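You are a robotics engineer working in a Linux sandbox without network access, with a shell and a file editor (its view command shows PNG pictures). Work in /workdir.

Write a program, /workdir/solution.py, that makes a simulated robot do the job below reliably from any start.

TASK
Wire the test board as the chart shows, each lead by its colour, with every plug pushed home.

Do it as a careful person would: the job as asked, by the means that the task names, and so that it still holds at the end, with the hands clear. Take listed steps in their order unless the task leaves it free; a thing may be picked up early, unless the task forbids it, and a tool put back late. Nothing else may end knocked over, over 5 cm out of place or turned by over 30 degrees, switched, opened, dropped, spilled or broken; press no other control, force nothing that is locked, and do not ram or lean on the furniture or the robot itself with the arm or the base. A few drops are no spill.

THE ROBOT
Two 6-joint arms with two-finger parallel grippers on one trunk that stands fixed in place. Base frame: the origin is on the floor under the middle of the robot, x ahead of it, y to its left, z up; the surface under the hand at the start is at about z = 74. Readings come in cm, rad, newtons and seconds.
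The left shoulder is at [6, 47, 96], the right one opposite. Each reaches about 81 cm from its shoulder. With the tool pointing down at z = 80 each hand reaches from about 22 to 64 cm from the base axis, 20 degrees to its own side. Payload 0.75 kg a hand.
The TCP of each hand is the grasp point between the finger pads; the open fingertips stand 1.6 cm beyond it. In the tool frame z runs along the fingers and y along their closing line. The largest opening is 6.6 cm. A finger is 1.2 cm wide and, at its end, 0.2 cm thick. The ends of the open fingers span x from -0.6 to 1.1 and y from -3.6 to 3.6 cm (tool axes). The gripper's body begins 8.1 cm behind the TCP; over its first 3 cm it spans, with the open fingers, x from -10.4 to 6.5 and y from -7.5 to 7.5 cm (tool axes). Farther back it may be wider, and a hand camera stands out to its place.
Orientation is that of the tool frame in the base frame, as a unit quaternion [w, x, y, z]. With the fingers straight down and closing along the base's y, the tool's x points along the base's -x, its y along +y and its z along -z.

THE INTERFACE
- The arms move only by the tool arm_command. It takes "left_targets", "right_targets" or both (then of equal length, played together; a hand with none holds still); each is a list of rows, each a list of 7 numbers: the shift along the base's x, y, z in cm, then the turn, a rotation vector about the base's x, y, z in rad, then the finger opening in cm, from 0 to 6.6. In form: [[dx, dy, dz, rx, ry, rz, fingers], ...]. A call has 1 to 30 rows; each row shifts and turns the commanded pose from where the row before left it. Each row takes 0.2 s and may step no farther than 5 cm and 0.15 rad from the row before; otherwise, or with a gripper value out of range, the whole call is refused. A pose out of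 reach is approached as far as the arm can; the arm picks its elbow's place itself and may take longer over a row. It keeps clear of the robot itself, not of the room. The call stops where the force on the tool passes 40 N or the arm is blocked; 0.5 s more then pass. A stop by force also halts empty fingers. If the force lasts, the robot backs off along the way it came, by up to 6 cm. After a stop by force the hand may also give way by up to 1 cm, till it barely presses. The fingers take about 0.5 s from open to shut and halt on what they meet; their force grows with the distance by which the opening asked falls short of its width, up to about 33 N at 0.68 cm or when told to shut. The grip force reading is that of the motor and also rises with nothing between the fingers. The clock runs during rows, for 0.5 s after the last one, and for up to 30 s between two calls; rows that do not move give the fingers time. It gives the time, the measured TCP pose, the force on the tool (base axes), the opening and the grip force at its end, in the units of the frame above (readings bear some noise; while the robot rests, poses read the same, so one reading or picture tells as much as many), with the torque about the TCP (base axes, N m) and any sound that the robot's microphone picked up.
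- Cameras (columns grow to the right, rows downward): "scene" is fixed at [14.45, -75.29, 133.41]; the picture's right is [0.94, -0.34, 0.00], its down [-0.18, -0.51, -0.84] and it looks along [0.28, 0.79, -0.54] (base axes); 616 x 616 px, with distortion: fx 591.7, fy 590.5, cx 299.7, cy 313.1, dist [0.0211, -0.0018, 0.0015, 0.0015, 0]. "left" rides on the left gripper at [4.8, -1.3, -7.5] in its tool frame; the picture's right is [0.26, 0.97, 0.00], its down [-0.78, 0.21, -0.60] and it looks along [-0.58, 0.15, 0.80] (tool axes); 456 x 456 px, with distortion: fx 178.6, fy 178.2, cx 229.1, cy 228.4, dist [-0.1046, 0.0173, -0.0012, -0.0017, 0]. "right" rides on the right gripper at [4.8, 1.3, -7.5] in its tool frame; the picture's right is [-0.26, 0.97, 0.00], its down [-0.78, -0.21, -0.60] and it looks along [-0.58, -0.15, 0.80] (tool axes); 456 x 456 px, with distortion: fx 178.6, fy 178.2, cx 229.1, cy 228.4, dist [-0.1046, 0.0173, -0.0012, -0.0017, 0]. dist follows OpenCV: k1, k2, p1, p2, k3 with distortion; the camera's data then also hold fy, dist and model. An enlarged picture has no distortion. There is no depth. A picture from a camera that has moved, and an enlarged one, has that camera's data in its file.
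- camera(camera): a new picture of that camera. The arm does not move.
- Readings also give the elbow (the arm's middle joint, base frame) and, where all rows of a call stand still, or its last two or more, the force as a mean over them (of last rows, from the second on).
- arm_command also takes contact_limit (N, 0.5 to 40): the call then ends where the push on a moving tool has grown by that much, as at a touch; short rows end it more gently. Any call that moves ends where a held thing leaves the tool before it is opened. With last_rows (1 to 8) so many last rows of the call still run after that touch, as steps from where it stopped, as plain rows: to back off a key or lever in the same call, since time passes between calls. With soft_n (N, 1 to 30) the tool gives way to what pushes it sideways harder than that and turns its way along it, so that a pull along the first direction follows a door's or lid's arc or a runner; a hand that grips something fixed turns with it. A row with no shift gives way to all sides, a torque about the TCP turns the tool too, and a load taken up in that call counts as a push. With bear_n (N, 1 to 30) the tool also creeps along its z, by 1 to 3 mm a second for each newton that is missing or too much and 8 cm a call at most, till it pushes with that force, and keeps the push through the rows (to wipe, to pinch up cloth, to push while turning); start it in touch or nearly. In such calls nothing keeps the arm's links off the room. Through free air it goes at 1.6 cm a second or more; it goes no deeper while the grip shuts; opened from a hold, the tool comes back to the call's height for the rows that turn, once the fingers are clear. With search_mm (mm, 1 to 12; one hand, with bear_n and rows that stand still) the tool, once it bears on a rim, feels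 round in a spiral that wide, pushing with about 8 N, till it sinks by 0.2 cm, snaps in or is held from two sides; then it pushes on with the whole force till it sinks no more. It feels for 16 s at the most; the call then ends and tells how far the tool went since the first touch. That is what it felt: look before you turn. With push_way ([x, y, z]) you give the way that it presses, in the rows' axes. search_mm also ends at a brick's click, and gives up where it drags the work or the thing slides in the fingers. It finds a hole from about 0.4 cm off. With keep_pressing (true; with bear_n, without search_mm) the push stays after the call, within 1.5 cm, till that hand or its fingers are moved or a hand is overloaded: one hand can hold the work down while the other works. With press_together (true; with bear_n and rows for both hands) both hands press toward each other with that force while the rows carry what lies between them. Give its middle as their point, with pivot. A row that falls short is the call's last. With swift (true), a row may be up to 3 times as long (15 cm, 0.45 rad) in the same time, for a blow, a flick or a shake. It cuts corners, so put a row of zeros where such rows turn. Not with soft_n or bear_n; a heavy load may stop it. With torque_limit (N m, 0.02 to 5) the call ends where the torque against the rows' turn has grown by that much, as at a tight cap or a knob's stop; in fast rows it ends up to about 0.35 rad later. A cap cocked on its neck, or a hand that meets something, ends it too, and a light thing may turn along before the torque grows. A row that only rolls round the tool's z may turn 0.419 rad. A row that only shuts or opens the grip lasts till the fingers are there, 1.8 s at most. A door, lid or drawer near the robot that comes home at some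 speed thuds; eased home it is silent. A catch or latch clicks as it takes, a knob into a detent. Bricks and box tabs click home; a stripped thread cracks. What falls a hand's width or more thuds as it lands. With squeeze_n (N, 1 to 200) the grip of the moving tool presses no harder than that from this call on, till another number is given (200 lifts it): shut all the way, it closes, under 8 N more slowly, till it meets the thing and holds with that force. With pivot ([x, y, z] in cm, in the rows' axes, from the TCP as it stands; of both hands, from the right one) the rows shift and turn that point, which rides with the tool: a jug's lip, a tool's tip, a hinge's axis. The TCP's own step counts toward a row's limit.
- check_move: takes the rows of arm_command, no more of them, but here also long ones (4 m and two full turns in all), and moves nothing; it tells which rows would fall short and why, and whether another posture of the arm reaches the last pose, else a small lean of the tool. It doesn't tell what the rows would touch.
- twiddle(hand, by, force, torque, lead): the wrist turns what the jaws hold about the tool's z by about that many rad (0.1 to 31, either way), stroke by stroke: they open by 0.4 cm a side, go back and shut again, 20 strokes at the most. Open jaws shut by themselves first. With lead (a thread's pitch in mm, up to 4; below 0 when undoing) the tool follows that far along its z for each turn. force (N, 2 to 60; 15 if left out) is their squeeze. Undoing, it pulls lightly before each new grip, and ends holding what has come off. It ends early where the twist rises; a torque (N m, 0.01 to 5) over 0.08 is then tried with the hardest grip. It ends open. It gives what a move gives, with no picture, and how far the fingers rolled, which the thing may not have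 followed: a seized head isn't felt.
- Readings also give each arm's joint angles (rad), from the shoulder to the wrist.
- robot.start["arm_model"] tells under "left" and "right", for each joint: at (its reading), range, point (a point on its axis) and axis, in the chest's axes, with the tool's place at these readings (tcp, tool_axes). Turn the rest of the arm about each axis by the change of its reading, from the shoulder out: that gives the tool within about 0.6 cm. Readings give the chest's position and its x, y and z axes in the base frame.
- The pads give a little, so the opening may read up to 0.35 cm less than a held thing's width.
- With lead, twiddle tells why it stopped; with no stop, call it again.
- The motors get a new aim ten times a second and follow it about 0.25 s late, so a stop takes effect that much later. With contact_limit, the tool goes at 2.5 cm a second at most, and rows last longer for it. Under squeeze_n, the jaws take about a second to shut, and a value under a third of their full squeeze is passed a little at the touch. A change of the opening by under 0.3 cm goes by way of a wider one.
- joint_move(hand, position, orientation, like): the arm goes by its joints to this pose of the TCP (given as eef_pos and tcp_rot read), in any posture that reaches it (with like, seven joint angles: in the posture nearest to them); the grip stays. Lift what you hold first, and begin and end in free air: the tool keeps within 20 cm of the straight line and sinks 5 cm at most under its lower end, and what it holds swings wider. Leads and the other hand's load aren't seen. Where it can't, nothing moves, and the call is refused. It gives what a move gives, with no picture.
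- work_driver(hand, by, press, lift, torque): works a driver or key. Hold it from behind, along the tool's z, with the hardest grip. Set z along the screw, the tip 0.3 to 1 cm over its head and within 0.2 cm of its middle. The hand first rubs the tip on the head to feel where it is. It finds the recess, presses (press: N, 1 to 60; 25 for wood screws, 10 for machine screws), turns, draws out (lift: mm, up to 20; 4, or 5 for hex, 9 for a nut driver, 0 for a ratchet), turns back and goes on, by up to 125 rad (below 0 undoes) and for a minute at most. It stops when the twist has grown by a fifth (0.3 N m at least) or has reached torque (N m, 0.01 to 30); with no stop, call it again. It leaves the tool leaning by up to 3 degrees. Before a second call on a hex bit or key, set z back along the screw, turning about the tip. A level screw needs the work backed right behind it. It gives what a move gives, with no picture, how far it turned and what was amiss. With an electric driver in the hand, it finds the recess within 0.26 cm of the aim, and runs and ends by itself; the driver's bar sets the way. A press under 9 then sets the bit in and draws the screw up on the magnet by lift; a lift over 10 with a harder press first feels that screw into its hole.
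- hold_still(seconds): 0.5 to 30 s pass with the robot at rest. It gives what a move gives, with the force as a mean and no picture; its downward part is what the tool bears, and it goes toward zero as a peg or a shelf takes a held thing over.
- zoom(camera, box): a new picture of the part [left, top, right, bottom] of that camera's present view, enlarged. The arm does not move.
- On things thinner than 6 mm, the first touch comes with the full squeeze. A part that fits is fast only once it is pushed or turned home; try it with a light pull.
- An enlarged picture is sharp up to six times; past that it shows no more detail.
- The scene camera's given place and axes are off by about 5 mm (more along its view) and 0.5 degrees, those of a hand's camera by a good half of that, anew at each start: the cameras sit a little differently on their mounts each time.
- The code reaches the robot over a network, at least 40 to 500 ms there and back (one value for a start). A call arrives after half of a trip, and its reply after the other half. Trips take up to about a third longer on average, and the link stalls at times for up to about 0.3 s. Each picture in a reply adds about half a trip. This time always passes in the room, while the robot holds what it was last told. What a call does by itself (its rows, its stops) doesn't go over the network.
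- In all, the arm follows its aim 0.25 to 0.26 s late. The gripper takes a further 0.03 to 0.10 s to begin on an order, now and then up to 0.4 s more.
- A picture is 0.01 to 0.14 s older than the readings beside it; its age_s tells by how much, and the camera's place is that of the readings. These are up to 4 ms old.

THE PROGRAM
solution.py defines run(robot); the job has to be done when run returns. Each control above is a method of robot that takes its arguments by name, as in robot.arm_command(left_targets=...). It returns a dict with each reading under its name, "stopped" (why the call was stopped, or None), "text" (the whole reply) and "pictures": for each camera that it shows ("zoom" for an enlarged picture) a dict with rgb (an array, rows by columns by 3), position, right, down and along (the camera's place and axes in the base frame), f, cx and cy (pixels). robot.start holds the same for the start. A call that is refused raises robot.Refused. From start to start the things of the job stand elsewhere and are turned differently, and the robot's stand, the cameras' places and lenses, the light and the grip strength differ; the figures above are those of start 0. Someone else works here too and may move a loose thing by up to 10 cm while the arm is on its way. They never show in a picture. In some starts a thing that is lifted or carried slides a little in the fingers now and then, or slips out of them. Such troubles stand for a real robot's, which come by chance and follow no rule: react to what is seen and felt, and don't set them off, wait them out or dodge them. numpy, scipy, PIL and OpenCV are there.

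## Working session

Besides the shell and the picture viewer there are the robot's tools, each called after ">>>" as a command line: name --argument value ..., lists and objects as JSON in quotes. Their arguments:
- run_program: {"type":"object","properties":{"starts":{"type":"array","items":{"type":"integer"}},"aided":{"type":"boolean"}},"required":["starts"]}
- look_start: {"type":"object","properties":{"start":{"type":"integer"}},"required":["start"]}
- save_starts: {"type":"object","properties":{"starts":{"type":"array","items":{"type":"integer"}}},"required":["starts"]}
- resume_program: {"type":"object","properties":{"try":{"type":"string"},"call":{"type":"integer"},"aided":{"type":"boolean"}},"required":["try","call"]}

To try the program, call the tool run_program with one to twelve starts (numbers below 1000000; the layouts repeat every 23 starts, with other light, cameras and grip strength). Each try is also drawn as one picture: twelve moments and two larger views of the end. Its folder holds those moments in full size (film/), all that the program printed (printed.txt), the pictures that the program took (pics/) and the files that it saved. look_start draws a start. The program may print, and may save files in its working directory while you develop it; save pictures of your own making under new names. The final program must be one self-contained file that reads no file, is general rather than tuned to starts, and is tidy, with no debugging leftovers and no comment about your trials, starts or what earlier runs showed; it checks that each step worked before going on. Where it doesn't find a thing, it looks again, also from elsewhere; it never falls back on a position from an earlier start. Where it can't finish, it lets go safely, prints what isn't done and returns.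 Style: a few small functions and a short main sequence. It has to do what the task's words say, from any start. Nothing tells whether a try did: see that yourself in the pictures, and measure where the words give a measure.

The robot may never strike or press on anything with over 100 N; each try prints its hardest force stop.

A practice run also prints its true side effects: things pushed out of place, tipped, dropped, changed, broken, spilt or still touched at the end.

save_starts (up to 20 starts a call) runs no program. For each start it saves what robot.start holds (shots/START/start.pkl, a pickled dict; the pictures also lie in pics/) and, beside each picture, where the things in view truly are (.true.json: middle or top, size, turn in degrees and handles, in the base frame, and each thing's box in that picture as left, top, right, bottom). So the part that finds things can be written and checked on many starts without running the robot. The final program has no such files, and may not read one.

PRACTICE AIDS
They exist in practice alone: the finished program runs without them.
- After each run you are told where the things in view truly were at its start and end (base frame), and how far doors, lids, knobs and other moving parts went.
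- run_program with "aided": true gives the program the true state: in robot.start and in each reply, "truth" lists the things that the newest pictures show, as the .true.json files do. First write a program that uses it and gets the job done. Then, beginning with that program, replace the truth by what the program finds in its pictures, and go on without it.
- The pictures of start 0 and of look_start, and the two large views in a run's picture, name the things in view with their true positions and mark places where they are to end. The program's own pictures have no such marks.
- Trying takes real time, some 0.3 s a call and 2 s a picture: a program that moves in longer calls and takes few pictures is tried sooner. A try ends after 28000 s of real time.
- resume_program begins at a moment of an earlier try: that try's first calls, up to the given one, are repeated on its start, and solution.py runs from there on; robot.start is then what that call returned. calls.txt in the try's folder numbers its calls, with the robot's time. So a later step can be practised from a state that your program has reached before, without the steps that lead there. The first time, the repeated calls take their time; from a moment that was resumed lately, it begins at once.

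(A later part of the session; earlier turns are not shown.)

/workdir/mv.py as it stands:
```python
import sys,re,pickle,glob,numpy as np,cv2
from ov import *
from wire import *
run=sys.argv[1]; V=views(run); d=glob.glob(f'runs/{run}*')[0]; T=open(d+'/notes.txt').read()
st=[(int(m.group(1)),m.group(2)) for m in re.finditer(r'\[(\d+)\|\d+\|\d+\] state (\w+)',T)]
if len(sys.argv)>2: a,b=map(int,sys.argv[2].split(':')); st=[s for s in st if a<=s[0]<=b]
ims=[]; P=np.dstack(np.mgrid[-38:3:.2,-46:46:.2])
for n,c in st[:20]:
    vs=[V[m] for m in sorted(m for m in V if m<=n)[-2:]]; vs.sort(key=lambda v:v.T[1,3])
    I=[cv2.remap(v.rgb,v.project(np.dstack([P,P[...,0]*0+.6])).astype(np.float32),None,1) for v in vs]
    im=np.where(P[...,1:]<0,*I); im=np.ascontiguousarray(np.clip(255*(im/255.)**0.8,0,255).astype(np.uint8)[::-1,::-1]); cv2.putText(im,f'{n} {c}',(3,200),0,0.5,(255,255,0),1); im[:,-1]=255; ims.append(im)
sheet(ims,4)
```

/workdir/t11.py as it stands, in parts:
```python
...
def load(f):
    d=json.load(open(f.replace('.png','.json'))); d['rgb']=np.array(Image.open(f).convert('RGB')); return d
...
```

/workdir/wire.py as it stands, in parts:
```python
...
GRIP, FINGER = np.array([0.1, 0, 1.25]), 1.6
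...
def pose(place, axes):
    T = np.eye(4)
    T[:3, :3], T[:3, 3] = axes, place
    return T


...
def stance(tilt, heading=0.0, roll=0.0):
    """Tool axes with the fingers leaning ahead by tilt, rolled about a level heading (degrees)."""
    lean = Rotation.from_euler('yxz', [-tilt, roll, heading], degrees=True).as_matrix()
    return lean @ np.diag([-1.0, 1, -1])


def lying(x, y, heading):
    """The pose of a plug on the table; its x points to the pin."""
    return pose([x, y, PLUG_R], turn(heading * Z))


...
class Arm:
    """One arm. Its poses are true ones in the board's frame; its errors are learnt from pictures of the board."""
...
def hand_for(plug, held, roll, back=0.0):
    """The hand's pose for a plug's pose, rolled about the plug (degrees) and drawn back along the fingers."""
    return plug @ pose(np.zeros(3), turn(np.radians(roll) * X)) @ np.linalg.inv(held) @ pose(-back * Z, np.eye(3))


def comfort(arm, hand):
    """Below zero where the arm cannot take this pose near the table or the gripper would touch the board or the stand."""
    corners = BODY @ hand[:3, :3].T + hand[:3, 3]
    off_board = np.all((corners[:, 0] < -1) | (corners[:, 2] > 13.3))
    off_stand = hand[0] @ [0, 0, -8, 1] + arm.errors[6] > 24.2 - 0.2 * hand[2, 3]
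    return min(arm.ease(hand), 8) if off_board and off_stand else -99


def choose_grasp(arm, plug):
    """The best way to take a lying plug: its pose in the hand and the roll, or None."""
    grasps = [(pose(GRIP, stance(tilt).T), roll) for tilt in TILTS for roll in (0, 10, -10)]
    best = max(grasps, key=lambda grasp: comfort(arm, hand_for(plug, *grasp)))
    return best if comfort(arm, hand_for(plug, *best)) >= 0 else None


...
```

>>> run_program --starts '[2,9,3,12,15,18,20,22]' --aided true

```text
start 2: the program ran to its end; ended at 1383 s after 663 calls; force stops 0; side effects: none; picture: runs/025_start2/film.png
truly, at the start (base frame, cm): green lead middle [32.8, -10.6, 74.3]; green plug middle [43.7, -3.0, 74.7], turned -77.0 degrees; green plug middle [45.7, -11.4, 74.7], turned -77.0 degrees; purple lead middle [32.5, 22.6, 74.3]; purple plug middle [43.4, 29.9, 74.7], turned -75.0 degrees; purple plug middle [45.7, 21.6, 74.7], turned -75.0 degrees; white lead middle [28.8, -23.6, 74.3]; white plug middle [37.2, -13.3, 74.8], turned -57.0 degrees; white plug middle [41.7, -20.6, 74.7], turned -58.0 degrees; orange lead middle [31.6, 6.5, 74.3]; orange plug middle [43.1, 13.0, 74.7], turned -79.0 degrees; orange plug middle [44.6, 4.6, 74.7], turned -79.0 degrees; wiring chart middle [72.3, 3.0, 90.3], turned -97.0 degrees
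truly, at the end (base frame, cm): green lead middle [39.8, 9.6, 76.3]; green plug middle [51.9, 15.5, 78.6], turned -90.0 degrees; green plug middle [51.9, 4.6, 78.5], turned -92.0 degrees; purple lead middle [41.3, 13.5, 77.1]; purple plug middle [51.8, 27.0, 78.6], turned -90.0 degrees; purple plug middle [51.8, -0.3, 78.5], turned -94.0 degrees; white lead middle [41.4, -19.4, 76.9]; white plug middle [51.9, -5.5, 78.5], turned -90.0 degrees; white plug middle [51.9, -33.0, 78.5], turned -90.0 degrees; orange lead middle [39.7, -16.0, 76.2]; orange plug middle [51.9, -10.5, 78.5], turned -90.0 degrees; orange plug middle [51.9, -21.5, 78.5], turned -90.0 degrees
the cable slipped out of the fingers
the plug slipped out of the fingers
the plug slipped out of the fingers
the plug slipped out of the fingers
the plug slipped out of the fingers
All plugs are home.

start 9: the program ran to its end; ended at 1241 s after 616 calls; force stops 0; side effects: none; picture: runs/025_start9/film.png
truly, at the start (base frame, cm): green lead middle [27.3, -11.8, 74.3]; green plug middle [39.4, -6.5, 74.7], turned -85.0 degrees; green plug middle [40.1, -15.1, 74.7], turned -85.0 degrees; purple lead middle [30.6, 22.6, 74.3]; purple plug middle [42.1, 29.1, 74.7], turned -80.0 degrees; purple plug middle [43.7, 20.6, 74.7], turned -80.0 degrees; white lead middle [31.7, -30.2, 74.3]; white plug middle [42.6, -22.7, 74.7], turned -74.0 degrees; white plug middle [44.9, -31.0, 74.7], turned -74.0 degrees; orange lead middle [33.6, 2.0, 74.3]; orange plug middle [42.0, 12.2, 74.7], turned -58.0 degrees; orange plug middle [46.5, 4.9, 74.7], turned -58.0 degrees
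truly, at the end (base frame, cm): green lead middle [39.7, 10.5, 76.3]; green plug middle [51.8, 15.5, 78.5], turned -90.0 degrees; green plug middle [51.8, 4.5, 78.5], turned -90.0 degrees; purple lead middle [41.3, 13.5, 77.0]; purple plug middle [51.9, 27.0, 78.5], turned -90.0 degrees; purple plug middle [51.8, -0.3, 78.5], turned -94.0 degrees; white lead middle [41.4, -19.1, 76.8]; white plug middle [51.9, -5.5, 78.4], turned -90.0 degrees; white plug middle [51.8, -33.0, 78.5], turned -91.0 degrees; orange lead middle [39.8, -16.0, 76.2]; orange plug middle [51.9, -10.5, 78.5], turned -90.0 degrees; orange plug middle [51.9, -21.5, 78.5], turned -90.0 degrees
the plug slipped out of the fingers
the plug slipped out of the fingers
the cable slipped out of the fingers
the plug slipped out of the fingers
no loose orange plug is in sight
the plug slipped out of the fingers
All plugs are home.

start 3: the program ran to its end; ended at 1108 s after 647 calls; force stops 0; side effects: none; picture: runs/025_start3/film.png
truly, at the start (base frame, cm): green lead middle [29.5, -14.2, 74.3]; green plug middle [37.5, -3.6, 74.7], turned -56.0 degrees; green plug middle [42.3, -10.8, 74.7], turned -56.0 degrees; purple lead middle [30.6, 26.0, 74.3]; purple plug middle [43.0, 30.6, 74.7], turned -89.0 degrees; purple plug middle [43.2, 22.0, 74.7], turned -89.0 degrees; white lead middle [33.3, -30.6, 74.3]; white plug middle [45.5, -25.5, 74.7], turned -86.0 degrees; white plug middle [46.1, -34.1, 74.7], turned -86.0 degrees; orange lead middle [31.3, 4.9, 74.3]; orange plug middle [42.8, 11.5, 74.7], turned -79.0 degrees; orange plug middle [44.3, 3.0, 74.7], turned -79.0 degrees; wiring chart middle [71.3, -9.2, 90.3], turned -88.0 degrees
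truly, at the end (base frame, cm): green lead middle [39.8, 9.9, 76.6]; green plug middle [51.9, 4.5, 78.5], turned 89.0 degrees; green plug middle [51.9, 15.5, 78.6], turned 92.0 degrees; purple lead middle [41.4, 13.4, 77.2]; purple plug middle [51.9, 27.0, 78.6], turned -91.0 degrees; purple plug middle [51.8, -0.4, 78.5], turned -94.0 degrees; white lead middle [41.4, -19.4, 76.8]; white plug middle [51.8, -5.6, 78.5], turned -88.0 degrees; white plug middle [51.9, -33.0, 78.4], turned -90.0 degrees; orange lead middle [39.8, -16.5, 76.2]; orange plug middle [51.9, -10.6, 78.5], turned -89.0 degrees; orange plug middle [51.9, -21.5, 78.5], turned -90.0 degrees
the green lead has moved
the plug slipped out of the fingers
the plug slipped out of the fingers
the left arm stopped: out of reach
the plug slipped out of the fingers
the plug slipped out of the fingers
All plugs are home.

start 12: the program ran to its end; ended at 1200 s after 649 calls; force stops 0; side effects: none; picture: runs/025_start12/film.png
truly, at the start (base frame, cm): green lead middle [31.5, -17.2, 74.3]; green plug middle [41.3, -8.4, 74.7], turned -67.0 degrees; green plug middle [44.7, -16.3, 74.7], turned -67.0 degrees; purple lead middle [33.7, 12.8, 74.4]; purple plug middle [47.0, 13.8, 74.7], turned -105.0 degrees; purple plug middle [44.6, 5.6, 74.7], turned -101.0 degrees; white lead middle [32.0, -31.7, 74.3]; white plug middle [40.8, -21.8, 74.7], turned -60.0 degrees; white plug middle [45.0, -29.3, 74.7], turned -60.0 degrees; orange lead middle [34.9, 6.5, 74.3]; orange plug middle [47.7, 9.6, 74.7], turned -96.0 degrees; orange plug middle [46.9, 1.0, 74.7], turned -96.0 degrees
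truly, at the end (base frame, cm): green lead middle [39.7, 10.3, 76.3]; green plug middle [51.9, 15.5, 78.6], turned -91.0 degrees; green plug middle [51.8, 4.6, 78.5], turned -93.0 degrees; purple lead middle [41.3, 13.5, 77.0]; purple plug middle [51.9, 27.0, 78.5], turned -90.0 degrees; purple plug middle [51.8, -0.3, 78.5], turned -94.0 degrees; white lead middle [41.4, -19.2, 77.3]; white plug middle [51.9, -5.5, 78.5], turned -90.0 degrees; white plug middle [51.9, -33.0, 78.5], turned -90.0 degrees; orange lead middle [39.8, -16.5, 76.7]; orange plug middle [51.9, -21.5, 78.5], turned 90.0 degrees; orange plug middle [51.9, -10.6, 78.6], turned 91.0 degrees
the cable slipped out of the fingers
the plug slipped out of the fingers
the plug slipped out of the fingers
the plug slipped out of the fingers
All plugs are home.

start 15: the program ran to its end; ended at 1327 s after 708 calls; force stops 0; side effects: none; picture: runs/025_start15/film.png
truly, at the start (base frame, cm): green lead middle [29.9, -8.6, 74.3]; green plug middle [42.9, -5.8, 74.7], turned -97.0 degrees; green plug middle [41.8, -14.3, 74.7], turned -97.0 degrees; purple lead middle [33.3, 16.4, 74.3]; purple plug middle [41.1, 27.1, 74.7], turned -55.0 degrees; purple plug middle [46.0, 20.0, 74.7], turned -55.0 degrees; white lead middle [29.7, -33.2, 74.3]; white plug middle [36.9, -22.1, 74.7], turned -52.0 degrees; white plug middle [42.2, -28.9, 74.7], turned -52.0 degrees; orange lead middle [31.8, 3.6, 74.3]; orange plug middle [43.9, 8.8, 74.7], turned -86.0 degrees; orange plug middle [44.5, 0.2, 74.7], turned -86.0 degrees; wiring chart middle [71.6, 0.0, 90.3], turned -94.0 degrees
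truly, at the end (base frame, cm): green lead middle [39.7, 9.8, 76.3]; green plug middle [51.9, 15.5, 78.5], turned -90.0 degrees; green plug middle [51.9, 4.5, 78.5], turned -90.0 degrees; purple lead middle [41.4, 13.5, 77.0]; purple plug middle [51.9, 27.0, 78.5], turned -90.0 degrees; purple plug middle [51.8, -0.3, 78.5], turned -94.0 degrees; white lead middle [41.5, -19.3, 76.9]; white plug middle [51.8, -5.6, 78.5], turned -89.0 degrees; white plug middle [51.9, -33.0, 78.5], turned -90.0 degrees; orange lead middle [39.7, -16.3, 76.2]; orange plug middle [51.9, -10.6, 78.5], turned -89.0 degrees; orange plug middle [51.9, -21.5, 78.5], turned -89.0 degrees
the plug slipped out of the fingers
the plug slipped out of the fingers
no loose orange plug is in sight
the plug slipped out of the fingers
the plug slipped out of the fingers
All plugs are home.

start 18: the program ran to its end; ended at 1660 s after 874 calls; force stops 0; side effects: none; picture: runs/025_start18/film.png
truly, at the start (base frame, cm): green lead middle [34.4, -6.5, 74.4]; green plug middle [47.6, -4.9, 74.7], turned -100.0 degrees; green plug middle [45.7, -13.3, 74.7], turned -104.0 degrees; purple lead middle [35.2, 22.6, 74.3]; purple plug middle [45.7, 30.5, 74.7], turned -72.0 degrees; purple plug middle [48.4, 22.3, 74.7], turned -72.0 degrees; white lead middle [29.1, -32.3, 74.3]; white plug middle [40.4, -25.4, 74.7], turned -78.0 degrees; white plug middle [42.2, -33.8, 74.7], turned -78.0 degrees; orange lead middle [31.1, 1.7, 74.4]; orange plug middle [42.6, 8.4, 74.7], turned -78.0 degrees; orange plug middle [44.0, 0.0, 74.8], turned -77.0 degrees
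truly, at the end (base frame, cm): green lead middle [39.7, 10.2, 76.7]; green plug middle [51.8, 4.5, 78.5], turned 89.0 degrees; green plug middle [51.9, 15.5, 78.5], turned 90.0 degrees; purple lead middle [41.2, 13.4, 77.3]; purple plug middle [51.8, 27.0, 78.5], turned -90.0 degrees; purple plug middle [51.8, -0.3, 78.5], turned -94.0 degrees; white lead middle [41.9, -19.7, 76.6]; white plug middle [51.9, -5.5, 78.4], turned -91.0 degrees; white plug middle [51.9, -33.0, 78.5], turned -90.0 degrees; orange lead middle [38.0, -19.7, 75.1]; orange plug middle [47.9, -12.4, 74.7], turned -80.0 degrees
the orange lead has moved
the plug slipped out of the fingers
no loose orange plug is in sight
the plug slipped out of the fingers
no loose orange plug is in sight
no loose orange plug is in sight
no loose orange plug is in sight
no loose orange plug is in sight
no loose orange plug is in sight
no loose orange plug is in sight
no loose orange plug is in sight
no loose orange plug is in sight
no loose orange plug is in sight
the plug slipped out of the fingers
Not plugged in: 4

start 20: the program ran to its end; ended at 2316 s after 1129 calls; force stops 0; side effects: none; picture: runs/025_start20/film.png
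truly, at the start (base frame, cm): green lead middle [33.2, -6.9, 74.3]; green plug middle [46.4, -7.6, 74.7], turned -112.0 degrees; green plug middle [43.1, -15.5, 74.7], turned -112.0 degrees; purple lead middle [31.2, 14.2, 74.4]; purple plug middle [42.3, 21.8, 74.7], turned -73.0 degrees; purple plug middle [43.7, 14.9, 74.7], turned -67.0 degrees; white lead middle [30.5, -19.9, 74.3]; white plug middle [43.4, -22.6, 74.7], turned -121.0 degrees; white plug middle [39.0, -30.0, 74.7], turned -121.0 degrees; orange lead middle [33.4, 4.9, 74.5]; orange plug middle [45.6, 9.0, 74.7], turned -93.0 degrees; orange plug middle [46.2, 0.5, 74.7], turned -88.0 degrees
truly, at the end (base frame, cm): green lead middle [39.7, 10.0, 76.1]; green plug middle [51.9, 15.5, 78.5], turned -90.0 degrees; green plug middle [51.9, 4.6, 78.5], turned -92.0 degrees; purple lead middle [42.1, 13.7, 76.4]; purple plug middle [51.8, 26.9, 78.5], turned -87.0 degrees; purple plug middle [51.8, -0.4, 78.6], turned -94.0 degrees; white lead middle [42.4, -19.6, 77.0]; white plug middle [51.9, -33.0, 78.4], turned -90.0 degrees; white plug middle [51.9, -5.6, 78.5], turned -88.0 degrees; orange lead middle [39.7, -15.9, 76.3]; orange plug middle [51.9, -10.5, 78.5], turned -89.0 degrees; orange plug middle [51.8, -21.5, 78.5], turned -90.0 degrees
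the cable slipped out of the fingers
the fingers did not close on the orange cable alone
the green lead has moved
the plug slipped out of the fingers
the plug slipped out of the fingers
the plug slipped out of the fingers
the plug slipped out of the fingers
the plug slipped out of the fingers
the fingers did not close on the white cable alone
the fingers did not close on the white cable alone
the white lead has moved
the white lead has moved
the fingers did not close on the white plug alone
the right arm stopped: stopped in row 7 (right hand): the held thing left the tool; the commanded pose is now the measured one
the fingers did not close on the white cable alone
All plugs are home.

start 22: the program ran to its end; ended at 1424 s after 734 calls; force stops 0; side effects: none; picture: runs/025_start22/film.png
truly, at the start (base frame, cm): green lead middle [35.1, -11.1, 74.3]; green plug middle [48.3, -10.3, 74.7], turned -106.0 degrees; green plug middle [46.0, -18.6, 74.7], turned -106.0 degrees; purple lead middle [29.1, 25.8, 74.3]; purple plug middle [41.7, 29.8, 74.7], turned -91.0 degrees; purple plug middle [41.5, 21.2, 74.7], turned -91.0 degrees; white lead middle [26.2, -32.6, 74.3]; white plug middle [35.2, -22.9, 74.7], turned -62.0 degrees; white plug middle [39.2, -30.4, 74.7], turned -62.0 degrees; orange lead middle [33.6, 9.5, 74.3]; orange plug middle [46.5, 6.7, 74.7], turned -121.0 degrees; orange plug middle [42.0, -0.6, 74.7], turned -121.0 degrees
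truly, at the end (base frame, cm): green lead middle [39.7, 10.3, 76.3]; green plug middle [51.9, 15.5, 78.6], turned -91.0 degrees; green plug middle [51.9, 4.5, 78.6], turned -90.0 degrees; purple lead middle [41.3, 13.4, 77.1]; purple plug middle [51.8, 27.0, 78.6], turned -90.0 degrees; purple plug middle [51.9, -0.4, 78.5], turned -94.0 degrees; white lead middle [41.5, -19.4, 76.9]; white plug middle [51.9, -5.5, 78.5], turned -90.0 degrees; white plug middle [51.9, -33.0, 78.5], turned -89.0 degrees; orange lead middle [39.8, -16.4, 76.3]; orange plug middle [51.9, -10.5, 78.6], turned -90.0 degrees; orange plug middle [51.9, -21.5, 78.5], turned -90.0 degrees
the plug slipped out of the fingers
the plug slipped out of the fingers
the plug slipped out of the fingers
the plug slipped out of the fingers
the white lead has moved
the fingers did not close on the white cable alone
the right arm stopped: out of reach
no loose orange plug is in sight
no loose orange plug is in sight
no loose orange plug is in sight
no loose orange plug is in sight
no loose orange plug is in sight
no loose orange plug is in sight
no loose orange plug is in sight
no loose orange plug is in sight
no loose orange plug is in sight
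no loose orange plug is in sight
no loose orange plug is in sight
no loose orange plug is in sight
All plugs are home.
```

```bash
cd /workdir; python rp.py 025_start18; python rp.py 025_start22;  python rp.py 025_start20; grep -h DROP runs/025_start{2,9,3,12,15}/notes.txt | tr '\n' ' '
```

```text
025_start18 calls 872 t 1655 wall 2756 
  39 orange 0 True ['green'] [[-10,3,15,1.69],[-11,11,10,1.68]] LAYOUT right orange [-29.6 1.3 -0.7] 8 0 -15.0 -15.0 t6 e7 p0.33 
  63 white 0 True ['green'] [[-12,-31,10,1.66]] LAYOUT right white [-30.7 -26.8 0.5] -16 0 -31.0 -33.0 t9 e6 p0.36 
  86 green 0 True [] [[-6,-11,40,1.71],[-6,-14,15,1.67]] c LAYOUT right orange [-28.6 -16.3 -0.6] 0 0 -9.0 -7.0 TROUBLE@91 the orange lead has moved 
  99 green 0 True ['white'] [[-6,-11,40,1.73],[-6,-14,15,1.68]] c c c c c c c c c c c c c c LAYOUT right orange [-29.1 -10.5 0.9] -16 0 -9.0 -7.0 t4 e3 p0.36 
  135 green 0 True [] [[-6,-14,-5,1.74],[-7,-10,45,1.62]] LAYOUT right green [-25.2 -20.6 -1.3] 0 0 -7.0 8.0 t4 e5 p0.34 
  157 green 1 True [] [[-13,-4,-15,1.77],[-10,1,-40,1.76]] c c c c c LAYOUT left green [-28.3 8.5 0.7] 0 0 11.0 11.0 t5 e5 p0.26 DROP@176 cable [-28.1 11.1 3.6] 
  184 orange 2 True [] [[-18,-23,-45,1.75],[-12,-2,0,1.72]] c c c LAYOUT right orange [-29.5 -3.3 0.6] -8 0 -11.0 -11.0 t6 e4 p0.32 
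  211 orange 3 False [] [[-13,-3,15,1.72],[-7,-14,15,1.7]] w10.6 VALVE L.88 L.92 g1.39 h.78/29 r0 h.73/29 h.74/30 h.71/29 OK(0.99 7.7) 
  249 orange 0 False [] [[-13,-3,35,1.73]] 4 L.92 L.91 g1.37 h.81/29 r0 h.73/29 h.7/29 h.68/29 DROP@271 plug [-3.2 -7.6 4.7] TROUBLE@272 the plug slipped out of the fingers 
  280 orange 0 False [] [] TROUBLE@280 no loose orange plug is in sight 
  285 orange 0 False [] [[-3,-5,15,1.43]] 4 L.87 L.84 g1.36 h.77/29 r0 h.77/30 h.7/30 h.72/29 DROP@309 plug [-2.4 -7.4 4.7] TROUBLE@310 the plug slipped out of the fingers 
  318 orange 0 False [] [] TROUBLE@318 no loose orange plug is in sight 
  323 orange 0 False [] [] TROUBLE@323 no loose orange plug is in sight 
  328 orange 0 False [] [] TROUBLE@328 no loose orange plug is in sight 
  333 orange 0 False [] [] TROUBLE@333 no loose orange plug is in sight 
  338 orange 0 False [] [] TROUBLE@338 no loose orange plug is in sight 
  343 orange 0 False [] [] TROUBLE@343 no loose orange plug is in sight 
  348 orange 0 False [] [] TROUBLE@348 no loose orange plug is in sight 
  353 orange 0 False [] [] TROUBLE@353 no loose orange plug is in sight 
  358 orange 0 False [] [] TROUBLE@358 no loose orange plug is in sight 
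  363 green 2 False [] [[-6,6,0,1.7],[-10,17,0,1.69]] w9.1 GUARD L.86 L.89 g1.33 h.77/29 r0 h.72/29 h.75/29 h.71/29 OK(0.96 10.9) 
  401 green 0 False [] [[-6,6,-5,1.69]] 1 L.82 L.87 g1.36 h.75/29 r0 h.66/29 h.62/29 h.65/28 OK(0.76 13.0) 
  437 purple 0 False [] [[-8,33,20,1.75],[-5,25,20,1.73]] w9.0 EYE L.78 L.93 g1.32 h.8/30 r10 h.74/29 h.75/30 h.69/29 o.4 OK(0.83 10.2) 
  475 purple 0 False [] [[-5,25,20,1.72]] 2 L.92 L.95 g1.35 h.67/29 r-10 h.49/29 h.51/30 o.35 h.6/29 o.46 OK(0.94 14.0) 
  512 white 1 False [] [[-22,-25,-5,1.61],[-8,-27,30,1.57]] unhandy[((0.0),True,False),((0.0),True,True)] LAYOUT right white [-25.2 -39.1 0.2] 0 0 -27.0 -27.0 t9 e4 p0.29 
  533 white 2 False [] [[-9,-22,-5,1.61],[-11,-26,55,1.58]] unhandy[((0.0),True,False),((0.3125),True,True)] c c LAYOUT right white [-28. -31.1 -0.6] 0 0 -27.0 -27.0 t11 e4 p0.32 
  557 white 3 False [] [[-13,-29,40,1.58],[-7,-28,-25,1.58]] unhandy[((0.0),True,False),((0.0),True,True)] c c LAYOUT right white [-27.6 -23.5 0.6] 0 0 -27.0 -27.0 t6 e5 p0.34 
  581 white 4 False [] [[-9,-24,-15,1.63],[-9,-28,40,1.58]] unhandy[((0.0),True,False),((0.0),True,True)] c c c c LAYOUT right white [-28.2 -30.3 -0.7] 0 0 -27.0 -27.0 t10 e6 p0.33 
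  607 white 5 False [] [[-12,-31,30,1.59],[-7,-27,-20,1.55]] unhandy[((0.0),True,False),((0.0),True,True)] c c LAYOUT right white [-27.8 -24.6 0.7] 0 0 -27.0 -27.0 t9 e3 p0.33 
  631 white 6 False [] [[-9,-24,-10,1.63],[-10,-27,40,1.6]] DRAWOUT right white [-15.8 -31.7 0.1] 0 -15 t12 e6 p0.26 
  654 white 6 False [] [[-10,-20,10,1.66],[-15,-17,-25,1.34]] unhandy[((0.875),False,True),((0.6875),False,True)] DRAWOUT right white [-17.5 -21.3 0.2] 0 -13 t7 e3 p0.32 
  677 white 6 False [] [[-13,-13,5,1.53],[-13,-16,-80,1.29]] LAMP L.89 L.93 g1.32 h.7/29 r-10 h.69/28 h.7/29 h.7/29 o.22 DROP@702 plug [-2.5 -29.9 4.8] MISS@709(0.95 13.1) h.7/16 h.74/16 h.75/16 DROP@725 plug [-2. -29.8 5. ] TROUBLE@726 the plug slipped out of the fingers 
  734 white 6 False [] [] LAYOUT right white [-25.7 -25.2 -1.4] 0 0 -27.0 -27.0 t9 e4 p0.29 
  756 white 7 False [] [[-16,-22,-30,1.63],[-12,-17,70,1.52]] DRAWOUT right white [-15.8 -25.1 0.9] 0 -7 t7 e6 p0.31 
  778 white 7 False [] [[-11,-8,5,1.62],[-16,-14,-90,1.57]] LAMP L.93 L.9 g1.4 h.76/29 r-10 h.67/29 h.74/29 h.72/29 OK(0.95 16.1) 
  818 white 0 False [] [[-16,-14,-90,1.57]] 3 L.88 L.9 g1.38 h.69/29 r0 h.53/29 h.53/29 h.57/28 OK(0.86 11.3) 
  S.78/-0.27 S.73/-0.28 S.74/0.12 S.78/-0.24 S.63/0.07 S.77/-0.18 S.82/-0.18
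025_start22 calls 732 t 1418 wall 2073 
  39 orange 0 True [] [[-11,2,-30,1.73],[-7,10,-30,1.71]] c LAYOUT right orange [-27.3 16. 1.1] 16 0 -15.0 -15.0 t6 e4 p0.3 
  63 green 0 True [] [[-5,-7,-15,1.72],[-7,-15,-15,1.7]] LAYOUT left green [-26.5 -6. 1.4] 8 0 11.0 11.0 t2 e4 p0.37 
  87 orange 1 False [] [[-9,-19,10,1.64],[-19,-2,50,1.63]] w10.5 VALVE L.84 L.86 g1.41 h.8/29 r0 h.67/29 h.68/29 h.66/28 OK(1.02 11.7) 
  125 orange 0 False [] [[-19,-2,60,1.59]] 4 L.88 L.82 g1.39 DROP@136 plug [-20.7 -5. 2.1] TROUBLE@137 the plug slipped out of the fingers 
  145 orange 0 False [] [[-20,-5,70,1.51]] DRAWOUT right orange [-22.8 -12.2 1.1] 0 -6 t5 e-0 p0.31 
  167 orange 0 False [] [[-11,-4,20,1.7]] 4 L.88 L.89 g1.42 h.78/30 r0 DROP@182 plug [-6.1 -7.4 4.5] TROUBLE@183 the plug slipped out of the fingers 
  191 orange 0 False [] [[-6,-7,5,1.45]] 4 L.82 L.86 g1.45 h.82/29 r0 DROP@205 plug [-7.9 -7.9 5.6] TROUBLE@206 the plug slipped out of the fingers 
  214 orange 0 False [] [[-8,-7,5,1.67]] 4 L.84 L.83 g1.44 h.83/29 r0 h.7/30 h.67/29 h.76/29 DROP@237 plug [-2.5 -7.5 4.5] TROUBLE@238 the plug slipped out of the fingers 
  246 orange 0 False [] [[-4,-8,-5,1.32]] 4 L.91 L.93 g1.4 h.74/29 r0 h.65/29 h.67/29 h.71/28 OK(0.79 11.3) 
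  283 green 1 False [] [[-9,6,0,1.71],[-9,9,-30,1.67]] w6.1 GUARD L.93 L.92 g1.42 h.78/28 r0 h.8/28 h.79/28 h.76/28 OK(0.94 9.3) 
  320 green 0 False [] [[-8,6,-15,1.74]] 1 L.95 L.94 g1.38 h.76/29 r0 h.76/28 h.76/28 h.74/28 OK(0.99 9.4) 
  357 purple 0 False [] [[-12,33,0,1.76],[-12,24,0,1.75]] w8.8 EYE L.95 L.96 g1.41 h.79/29 r0 h.74/29 h.74/29 h.78/29 OK(0.85 11.3) 
  396 purple 0 False [] [[-10,22,-10,1.73]] 2 L.95 L.95 g1.38 h.75/29 r-10 h.55/28 h.56/28 h.64/28 OK(1.18 18.5) 
  433 white 0 False [] [[-19,-20,25,1.59],[-14,-27,25,1.56]] unhandy[((0.0),True,False),((0.0),True,True)] c c c LAYOUT right white [-32.1 -35.1 0. ] -16 0 -27.0 -27.0 TROUBLE@439 the white lead has moved 
  447 white 0 False [] [[-19,-20,25,1.58],[-15,-28,25,1.56]] unhandy[((0.0),True,False),((0.0625),True,True)] c LAYOUT right white [-30.5 -35.3 0. ] -8 0 -27.0 -27.0 t19 e-8 p0.38 
  470 white 1 True [] [] c c c c c c c c c c c c c c c LAYOUT right white [-28. -29.7 -1.1] 0 0 -27.0 -27.0 t0 e-0 p0.0 TROUBLE@498 the fingers did not close on the white cable alone 
  506 white 1 True [] [] LAYOUT right white [-28.5 -27.8 -1.5] 0 0 -27.0 -27.0 TROUBLE@514 the right arm stopped: out of reach 
  522 white 1 False [] [[-14,-19,10,1.3],[-10,-20,45,1.3]] unhandy[((0.0),True,False),((0.8125),False,True)] c c c c c c c LAYOUT right white [-25.7 -31.8 -0.1] 0 0 -27.0 -27.0 t8 e5 p0.32 
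  551 white 2 False [] [[-8,-27,-20,1.71],[-8,-30,5,1.66]] w5.8 LAMP L.84 L.92 g1.39 h.6/23 r0 h.78/22 h.73/22 h.7/23 OK(0.86 8.0) 
  589 white 0 False [] [[-7,-27,-25,1.64]] 3 L.91 L.94 g1.35 h.62/29 r0 h.46/29 h.51/28 h.49/27 OK(0.89 14.4) 
  S.71/-0.62 S.72/0.15 S.86/-0.17 S.77/0.07 S.84/-0.23 S.74/-0.15 S.78/-0.24 S.78/-0.26 
  652 orange 0 False [] [] TROUBLE@652 no loose orange plug is in sight 
  657 orange 0 False [] [] TROUBLE@657 no loose orange plug is in sight 
  662 orange 0 False [] [] TROUBLE@662 no loose orange plug is in sight 
  667 orange 0 False [] [] TROUBLE@667 no loose orange plug is in sight 
  672 orange 0 False [] [] TROUBLE@672 no loose orange plug is in sight 
  677 orange 0 False [] [] TROUBLE@677 no loose orange plug is in sight 
  682 orange 0 False [] [] TROUBLE@682 no loose orange plug is in sight 
  687 orange 0 False [] [] TROUBLE@687 no loose orange plug is in sight 
  692 orange 0 False [] [] TROUBLE@692 no loose orange plug is in sight 
  697 orange 0 False [] [] TROUBLE@697 no loose orange plug is in sight 
  702 orange 0 False [] [] TROUBLE@702 no loose orange plug is in sight 
  707 orange 0 False [] [] TROUBLE@707 no loose orange plug is in sight 
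  S.61/-0.15 S.7/0.14 S.89/-0.18 S.76/0.04 S.89/-0.23 S.76/-0.17 S.78/-0.22 S.79/-0.23
025_start20 calls 1127 t 2310 wall 3503 
  39 orange 0 True ['purple'] [[-7,3,0,1.7],[-8,12,-5,1.67]] c c c c c c c LAYOUT right orange [-27.6 6. -1.0] 0 0 -11.0 -11.0 t4 e4 p0.23 DROP@58 cable [-22.3 -2.9 28.7] TROUBLE@61 the cable slipped out of the fingers 
  70 purple 0 True ['orange'] [[-11,6,5,1.76],[-12,23,35,1.75]] c c LAYOUT left purple [-29.2 14.6 0.7] 8 0 27.0 27.0 t5 e4 p0.31 
  93 orange 0 True ['green'] [[-26,2,25,1.48],[-22,-5,-65,1.48]] LAYOUT right orange [-31. 10. -0.2] 16 0 -11.0 -11.0 t5 e4 p0.02 TROUBLE@103 the fingers did not close on the orange cable alone 
  111 orange 0 True [] [[-19,2,-15,1.72],[-22,-3,-70,1.49]] LAYOUT left orange [-30.1 14. -0.2] -8 0 11.0 2.0 t6 e6 p0.29 
  133 green 0 True ['orange'] [[-8,-3,-35,1.75],[-11,-12,-30,1.74]] c c c LAYOUT right orange [-27.7 7.3 0.9] 0 0 -11.0 -11.0 t4 e2 p0.26 
  157 green 0 True ['orange'] [[-8,-4,-25,1.71],[-11,-11,-30,1.28]] c c c c c c LAYOUT left green [-27.6 1.7 0.9] 0 0 11.0 11.0 TROUBLE@166 the green lead has moved 
  174 green 0 True ['orange'] [[-8,-4,-25,1.73]] c c c c c LAYOUT left green [-27.7 -2.1 -1.0] 0 0 11.0 11.0 t6 e7 p0.32 
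  203 orange 2 False [] [[-15,-3,15,1.7],[-10,-7,30,1.7]] w8.0 VALVE L.89 L.84 g1.37 h.81/30 r0 h.75/30 h.78/30 h.78/30 OK(0.98 6.9) 
  241 white 0 True ['orange'] [[-14,-26,-30,1.67]] LAYOUT right white [-28. -10.8 0.2] 0 0 -29.0 -29.0 t7 e4 p0.31 
  263 orange 0 False [] [[-12,-3,40,1.72]] 4 L.88 L.86 g1.39 h.91/23 r0 h.78/23 h.76/23 h.72/22 DROP@284 plug [-3.8 -7.5 4.7] TROUBLE@285 the plug slipped out of the fingers 
  293 white 1 True [] [[-6,-26,25,1.62]] c c LAYOUT right white [-27.1 -28.5 1.1] 0 0 -27.0 -27.0 t26 e-0 p0.28 
  317 orange 0 False [] [[-3,-8,5,1.53]] 4 L.92 L.89 g1.32 h.82/29 r0 DROP@331 plug [-8. -8.1 6.1] TROUBLE@332 the plug slipped out of the fingers 
  340 white 2 True [] [[-7,-23,25,1.63]] c c LAYOUT right white [-27.6 -25.5 0.9] 0 0 -27.0 -27.0 t17 e-3 p0.27 
  364 white 3 True [] [[-15,-27,-40,1.62]] LAYOUT right white [-28.3 -23.7 0.7] 0 0 -27.0 -27.0 t16 e9 p0.3 
  386 orange 0 False [] [[-7,-7,15,1.69]] 4 L.89 L.88 g1.32 h.88/29 DROP@399 plug [-10.6 -8.6 6.8] TROUBLE@400 the plug slipped out of the fingers 
  408 orange 0 False [] [[-9,-7,25,1.71]] 4 L.85 L.78 g1.36 h.79/31 r0 h.74/31 h.72/31 h.76/31 OK(1.1 17.6) 
  447 green 1 False [] [[-11,3,-10,1.7],[-6,14,-5,1.67]] w8.9 GUARD L.95 L.95 g1.32 h.78/29 r0 h.78/29 h.79/29 h.84/28 OK(0.99 20.1) 
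  485 green 0 False [] [[-11,3,-30,1.74]] 1 L.89 L.92 g1.34 h.77/29 r0 h.79/29 h.74/29 h.74/29 OK(0.98 10.0) 
  523 purple 1 False [] [[-15,21,-65,1.76],[-7,28,15,1.74]] unhandy[((0.0),True,False),((0.0),True,True)] c c LAYOUT left purple [-28. 31. 0.7] 0 0 27.0 27.0 t14 e3 p0.29 
  548 purple 2 False [] [[-14,35,10,1.75],[-8,30,35,1.73]] w9.6 EYE L.95 L.95 g1.37 h.86/29 r10 h.82/29 h.84/29 h.84/29 OK(0.86 11.2) 
  587 purple 0 False [] [[-7,30,55,1.67]] 2 L.77 L.97 g1.39 TROUBLE@598 the plug slipped out of the fingers 
  606 purple 0 False [] [[-4,29,35,1.61]] unhandy[((0.125),False,True)] DRAWOUT left purple [-10.5 25. 0.5] 0 14 t8 e8 p0.28 
  631 purple 0 False [] [[-6,15,-15,1.64]] 2 L.87 L.94 g1.33 h.8/29 r-10 h.7/29 h.67/29 h.68/29 OK(1.04 11.0) 
  668 white 4 False [] [[-24,-13,75,1.56],[-9,-17,50,1.38]] unhandy[((0.5625),True,False),((0.0),True,False)] LAYOUT right white [-23. -33.3 0.2] 0 0 -27.0 -27.0 t12 e5 p0.26 
  689 white 5 False [] [[-10,-21,0,1.61],[-10,-24,30,1.56]] unhandy[((0.0),True,False),((0.25),True,True)] c c LAYOUT right white [-26.8 -31. -0.5] 8 0 -27.0 -27.0 t21 e2 p0.32 
  713 white 6 False [] [[-7,-30,-40,1.63],[-14,-29,30,1.55]] DRAWOUT right white [-20.1 -32.1 0.2] 0 -14 t15 e-2 p0.21 
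  735 white 6 False [] [[-9,-29,-50,1.65],[-13,-15,45,1.58]] unhandy[((0.0),True,True),((0.0),True,False)] LAMP L.97 L.95 g1.36 h.72/29 r-10 h.82/29 DROP@752 plug [-5.2 -30. 4.7] TROUBLE@753 the plug slipped out of the fingers 
  761 white 6 False [] [[-14,-15,75,1.56],[-6,-29,-35,1.44]] LAMP L.96 L.95 g1.34 h.76/29 r-10 h.78/29 h.81/29 h.79/29 OK(0.96 9.3) 
  799 white 0 False [] [[-16,-16,95,1.55]] DRAWOUT right white [-15.8 -23.1 1.3] 0 -4 t6 e6 p0.1 TROUBLE@809 the fingers did not close on the white cable alone 
  817 white 0 False [] [[-16,-16,100,1.56]] DRAWOUT right white [-15.6 -21.6 -1.4] 0 -4 t8 e7 p0.09 TROUBLE@827 the fingers did not close on the white cable alone 
  835 white 0 False [] [[-17,-16,100,1.55]] DRAWOUT right white [-15.8 -24.6 -1.5] 0 -12 t14 e12 p0.33 
  857 white 0 False [] [[-12,-24,-55,1.68]] 3 L.97 L.97 g1.35 h.84/29 r0 h.65/30 h.64/29 h.62/29 OK(0.85 5.4) 
  S.88/-0.1 S.75/0.04 S.86/-0.2 S.8/0.09 S.84/-0.22 S.68/0.1 S.15/0.04 S.74/-0.16 
  920 white 0 False [] [[-15,-6,-90,1.62]] unhandy[((0.625),False,True)] DRAWOUT right white [-15.2 0.1 -0.2] 0 -13 TROUBLE@925 the white lead has moved 
  933 white 0 False [] [[-15,-6,-90,1.64]] unhandy[((0.8125),False,True)] DRAWOUT right white [-13.8 -0.5 -0.1] 0 -13 TROUBLE@937 the white lead has moved 
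  945 white 0 False [] [[-15,-6,-90,1.61]] LAMP L.78 L.93 g0.01 TROUBLE@955 the fingers did not close on the white plug alone 
  963 white 0 False [] [[-14,-7,-85,1.6]] unhandy[((0.625),False,True)] DRAWOUT right white [-15.3 -1.3 -1.5] 0 -13 t5 e4 p0.39 TROUBLE@978 the right arm stopped: stopped in row 7 (right hand): the held thing left the tool; the command 
  987 white 0 False [] [[-10,-13,-10,1.64]] LAMP L.73 L.91 g1.39 h.73/29 r-10 h.81/28 h.76/28 h.77/28 o.43 OK(0.95 11.3) 
  S.84/-0.15 S.74/-0.01 S.87/-0.23 S.78/0.1 S.79/-0.23 S.73/0.09 S.86/-0.22 S.18/-0.32 
  1052 white 0 False [] [[-13,-8,85,1.57]] DRAWOUT right white [-13.5 -15.6 -1.4] 0 -3 t5 e3 p0.02 TROUBLE@1062 the fingers did not close on the white cable alone 
  1070 white 0 False [] [[-14,-8,100,1.57]] 3 L.83 L.86 g1.41 h.78/16 r10 h.57/15 h.65/15 h.58/15 OK(1.0 5.5) 
  S.87/-0.15 S.69/-0.02 S.8/-0.22 S.74/0.11 S.76/-0.27 S.74/0.1 S.88/-0.19 S.68/-0.1
[52|98|177] DROP cable [-22.3 -26.5  30.8] [195|471|815] DROP plug [ -8.  -18.7   5.6] [264|606|1028] DROP plug [-3.2 -7.4  4.7] [290|662|1101] DROP plug [-5.2 -7.4  4.6] [355|791|1291] DROP plug [-4.7 18.5  4.6] [149|332|629] DROP plug [ -2.7 -18.5   4.7] [182|394|727] DROP plug [ -2.6 -18.5   4.7] [202|442|796] DROP cable [-25.8 -19.2   8.8] [298|646|1100] DROP plug [-3.  -7.4  4.5] [326|710|1196] DROP plug [-5.9 -7.3  4.5] [141|284|534] DROP cable [-27.8   1.4   3.3] [187|360|679] DROP plug [ -5.4 -18.2   4.5] [372|676|1180] DROP plug [-8.8  7.4  5.8] [522|913|1539] DROP plug [-11.6 -31.3   6.7] [579|997|1669] DROP plug [-11.2 -22.3   2.8] [73|135|242] DROP cable [-27.4   8.5   6.9] [291|597|994] DROP plug [-5.1 -7.3  4.7] [314|643|1052] DROP plug [-8.3 -7.7  5.8] [336|688|1117] DROP plug [-9.5 -8.5  6.3] [595|1108|1779] DROP plug [-2.6 -2.3  4.7] [139|265|532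] DROP plug [ -2.7 -18.4   4.7] [332|667|1169] DROP plug [-2.7 -7.5  4.6] [406|802|1384] DROP plug [-2.7 18.5  4.6] [468|912|1551] DROP plug [-6.   7.4  4.5] 
```

```bash
cd /workdir && cat ov.py | head -40; cat > gm.py <<'EOF'
import pickle,glob,numpy as np,wire as W
from wire import *
st=pickle.load(open('runs/025_start18/states.pkl','rb'))[500]
arms=[]
for d in st:
    a=Arm.__new__(Arm); a.__dict__.update(d); arms.append(a)
a=arms[1]; print(a.name,a.errors[6:9])
for x in (-6,-10,-15,-20):
    print('x',x, ''.join(str(abs(h)//10%10) for h in range(-120,121,10)))
    for y in range(-36,9,4):
        print('%5d'%y,''.join('#' if choose_grasp(a,lying(x,y,np.radians(h))) else '.' for h in range(-120,121,10)), ' ', ''.join('#' if max(comfort(a,hand_for(lying(x,y,np.radians(h)),pose(GRIP,stance(t).T),r)) for t in (30,24,18) for r in (0,10,-10,20,-20))>=0 else '.' for h in range(-120,121,10)))
EOF
python gm.py; grep -n "white" runs/025_start20/notes.txt | grep -E "survey|drawout|hanging" | sed -n '/^[0-9]*:\[\(7[6-9][0-9]\|8[0-9][0-9]\|9[0-9][0-9]\|10[0-9][0-9]\)|/p' | cut -c1-250
```

```text
import numpy as np, cv2
from PIL import Image
def overlay(view,points,found,mis,k=1.4,crop=None,text=''):
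    im=cv2.resize(np.clip(255*(view.rgb/255.)**0.7,0,255).astype(np.uint8),None,fx=k,fy=k)
    P=lambda p:tuple(((p+.5)*k*16-8).astype(int).tolist())
    if points is not None:
        for p in view.project(points): cv2.circle(im,P(p),14,(0,255,255),-1,cv2.LINE_AA,4)
    for p,m in zip(found,mis): cv2.circle(im,P(p),12,(255,255,0) if abs(m)<1.5 else (255,0,0),-1,cv2.LINE_AA,4)
    im=np.ascontiguousarray(im[::-1,::-1])
    if crop: im=np.ascontiguousarray(im[int(crop[1]*k):int(crop[3]*k),int(crop[0]*k):int(crop[2]*k)])
    cv2.putText(im,text,(3,14),0,0.5,(255,255,255),1)
    return im
def sheet(ims,cols,out='pics/m.png'):
    ims=ims+[ims[0]*0]*(-len(ims)%cols)
    Image.fromarray(np.vstack([np.hstack(ims[i:i+cols]) for i in range(0,len(ims),cols)])).save(out)
import pickle, glob, json, wire
def views(run):
    d=glob.glob(f'runs/{run}*')[0]
    log=pickle.load(open(d+'/log.pkl','rb')); st=pickle.load(open(d+'/states.pkl','rb'))
    Z=[l for l in log if l[1]=='zoom']; F=sorted(glob.glob(d+'/pics/*zoom.png'))[-len(Z):]
    out={}
    for (n,_,kw,r),f in zip(Z,F):
        j=json.load(open(f.replace('.png','.json'))); j['rgb']=np.array(Image.open(f).convert('RGB'))
        A=wire.Arm.__new__(wire.Arm); A.__dict__.update([s for s in st[n-1] if s['name']==kw['camera']][0])
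        v=wire.View(j); v.read=v.T; v.T,J=A.camera(A.angles,v.read)
        v.prior=np.linalg.inv(np.linalg.cholesky(J@A.spread@J.T+A.SCATTER)); v.arm=A; v.box=kw['box']; v.file=f; v.truth=r.get('truth')
        out[n]=v
    return out
right [52.81327933 -2.83843502 73.96631128]
x -6 2109876543210123456789012
  -36 .....#######.............   ....###########..........
  -32 .....#########...........   ....###########.#........
  -28 .....##########..........   ....#############........
  -24 .....###########.........   ....##############.......
  -20 .....############........   ....###############......
  -16 .....############........   ....################.....
  -12 .....##############......   ....#################....
   -8 .....##############......   ....##################...
   -4 ......#############......   ...###################...
    0 .......#############.....   .....#################...
    4 ..........##########.....   .......###############...
    8 ............########.....   ..........############...
x -10 2109876543210123456789012
  -36 ..###########............   .##############...#####..
  -32 ..############...........   ..##############...#.##..
  -28 ..############...........   ..###############..#.##..
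  -24 ...############..........   ..################.####..
  -20 ...#############.........   ..################.####..
  -16 ...##############........   ..#####################..
  -12 ...###############.......   ..######################.
   -8 ...################..#...   ..######################.
   -4 ....##################...   ...#####################.
    0 ......#################..   ....#####################
    4 ........###############..   ......###################
    8 ...........############..   ........#################
x -15 2109876543210123456789012
  -36 #############........####   ###############...#######
  -32 #############........####   ################...######
  -28 ##############........###   #################..######
  -24 ###############.......###   #################..######
  -20 ################......###   ##################..#####
  -16 .################.....###   ###################.#####
  -12 .#################....###   #########################
   -8 .#################....###   #########################
   -4 ...#################.####   ..#######################
    0 ....#####################   ...######################
    4 .......##################   ....#####################
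    8 .........################   .......##################
x -20 2109876543210123456789012
  -36 ############..........###   ###############....######
  -32 #############.........###   ################....#####
  -28 ##############.........##   #################...#####
  -24 ###############........##   #################...#####
  -20 .###############.......##   ##################...####
  -16 .################......##   ###################..####
  -12 .################......##   ####################.####
   -8 ..################.....##   .########################
   -4 ..#################...###   .########################
    0 ....#####################   ...######################
    4 ......###################   ....#####################
    8 ........#################   ......###################
624:[761|1594|2522] survey  white [[-14.8, -15.6, 75, 1.56], [-6.1, -29.9, -35, 1.44]] T [(-14.3, -14.3, 1.0, 253, 85), (-4.7, -30.2, 0.8, 146, 90)]
662:[799|1658|2618] survey  white [[-16.6, -16.1, 95, 1.55]] T [(-16.3, -14.9, 1.0, -86, 84), (-1.1, -29.6, 4.6, 180, 91)]
664:[801|1663|2622] drawout right white [-15.88 -23.12   1.31] 0 -4
677:[817|1694|2661] survey  white [[-16.8, -16.2, 100, 1.56]] T [(-16.5, -14.8, 1.0, -83, 85), (-1.1, -29.6, 4.6, 180, 91)]
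679:[819|1700|2666] drawout right white [-15.62 -21.62  -1.44] 0 -4
692:[835|1731|2704] survey  white [[-17.0, -16.0, 100, 1.55]] T [(-16.9, -14.9, 1.0, -80, 85), (-1.1, -29.6, 4.6, 180, 91)]
694:[837|1736|2709] drawout right white [-15.88 -24.62  -1.57] 0 -12
707:[857|1779|2790] survey  white [[-12.6, -24.4, -55, 1.68]] T [(-11.1, -10.8, 0.9, 197, 88), (-11.7, -24.6, 0.8, 125, 90)]
753:[920|1896|2939] survey  white [[-15.1, -6.8, -90, 1.62]] T [(-14.8, -7.2, 1.3, -87, 72), (-1.1, -2.1, 4.6, 180, 90)]
756:[922|1902|2945] drawout right white [-15.25   0.12  -0.26] 0 -13
762:[933|1928|2973] survey  white [[-15.1, -6.8, -90, 1.64]] T [(-14.8, -7.2, 1.3, -87, 72), (-1.1, -2.1, 4.6, 180, 90)]
765:[935|1934|2978] drawout right white [-13.88  -0.5   -0.13] 0 -13
771:[945|1953|3000] survey  white [[-15.1, -6.5, -90, 1.61]] T [(-14.8, -7.2, 1.3, -87, 72), (-1.1, -2.1, 4.6, 180, 90)]
786:[963|1992|3058] survey  white [[-14.9, -7.3, -85, 1.6]] T [(-14.6, -7.9, 1.2, -87, 76), (-1.1, -2.1, 4.6, 180, 90)]
789:[965|1998|3063] drawout right white [-15.38  -1.38  -1.57] 0 -13
805:[987|2046|3152] survey  white [[-10.2, -13.1, -10, 1.64]] T [(-9.2, -12.9, 0.9, -9, 87), (-7.6, -3.1, 1.3, 45, 73)]
853:[1052|2161|3305] survey  white [[-13.1, -8.6, 85, 1.57]] T [(-1.1, -29.6, 4.5, 1, 92), (-12.8, -7.6, 1.2, 82, 77)]
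855:[1054|2167|3311] drawout right white [-13.5  -15.62  -1.44] 0 -3
868:[1070|2199|3348] survey  white [[-14.4, -8.8, 100, 1.57]] T [(-1.1, -29.6, 4.5, 1, 92), (-14.2, -7.6, 1.2, 99, 78)]
```

```bash
cd /workdir && python mv.py 025_start20 660:1075 && cp pics/m.png pics/a.png && python mv.py 025_start18 249:330 && cp pics/m.png pics/b.png
```

```text
(no output)
```

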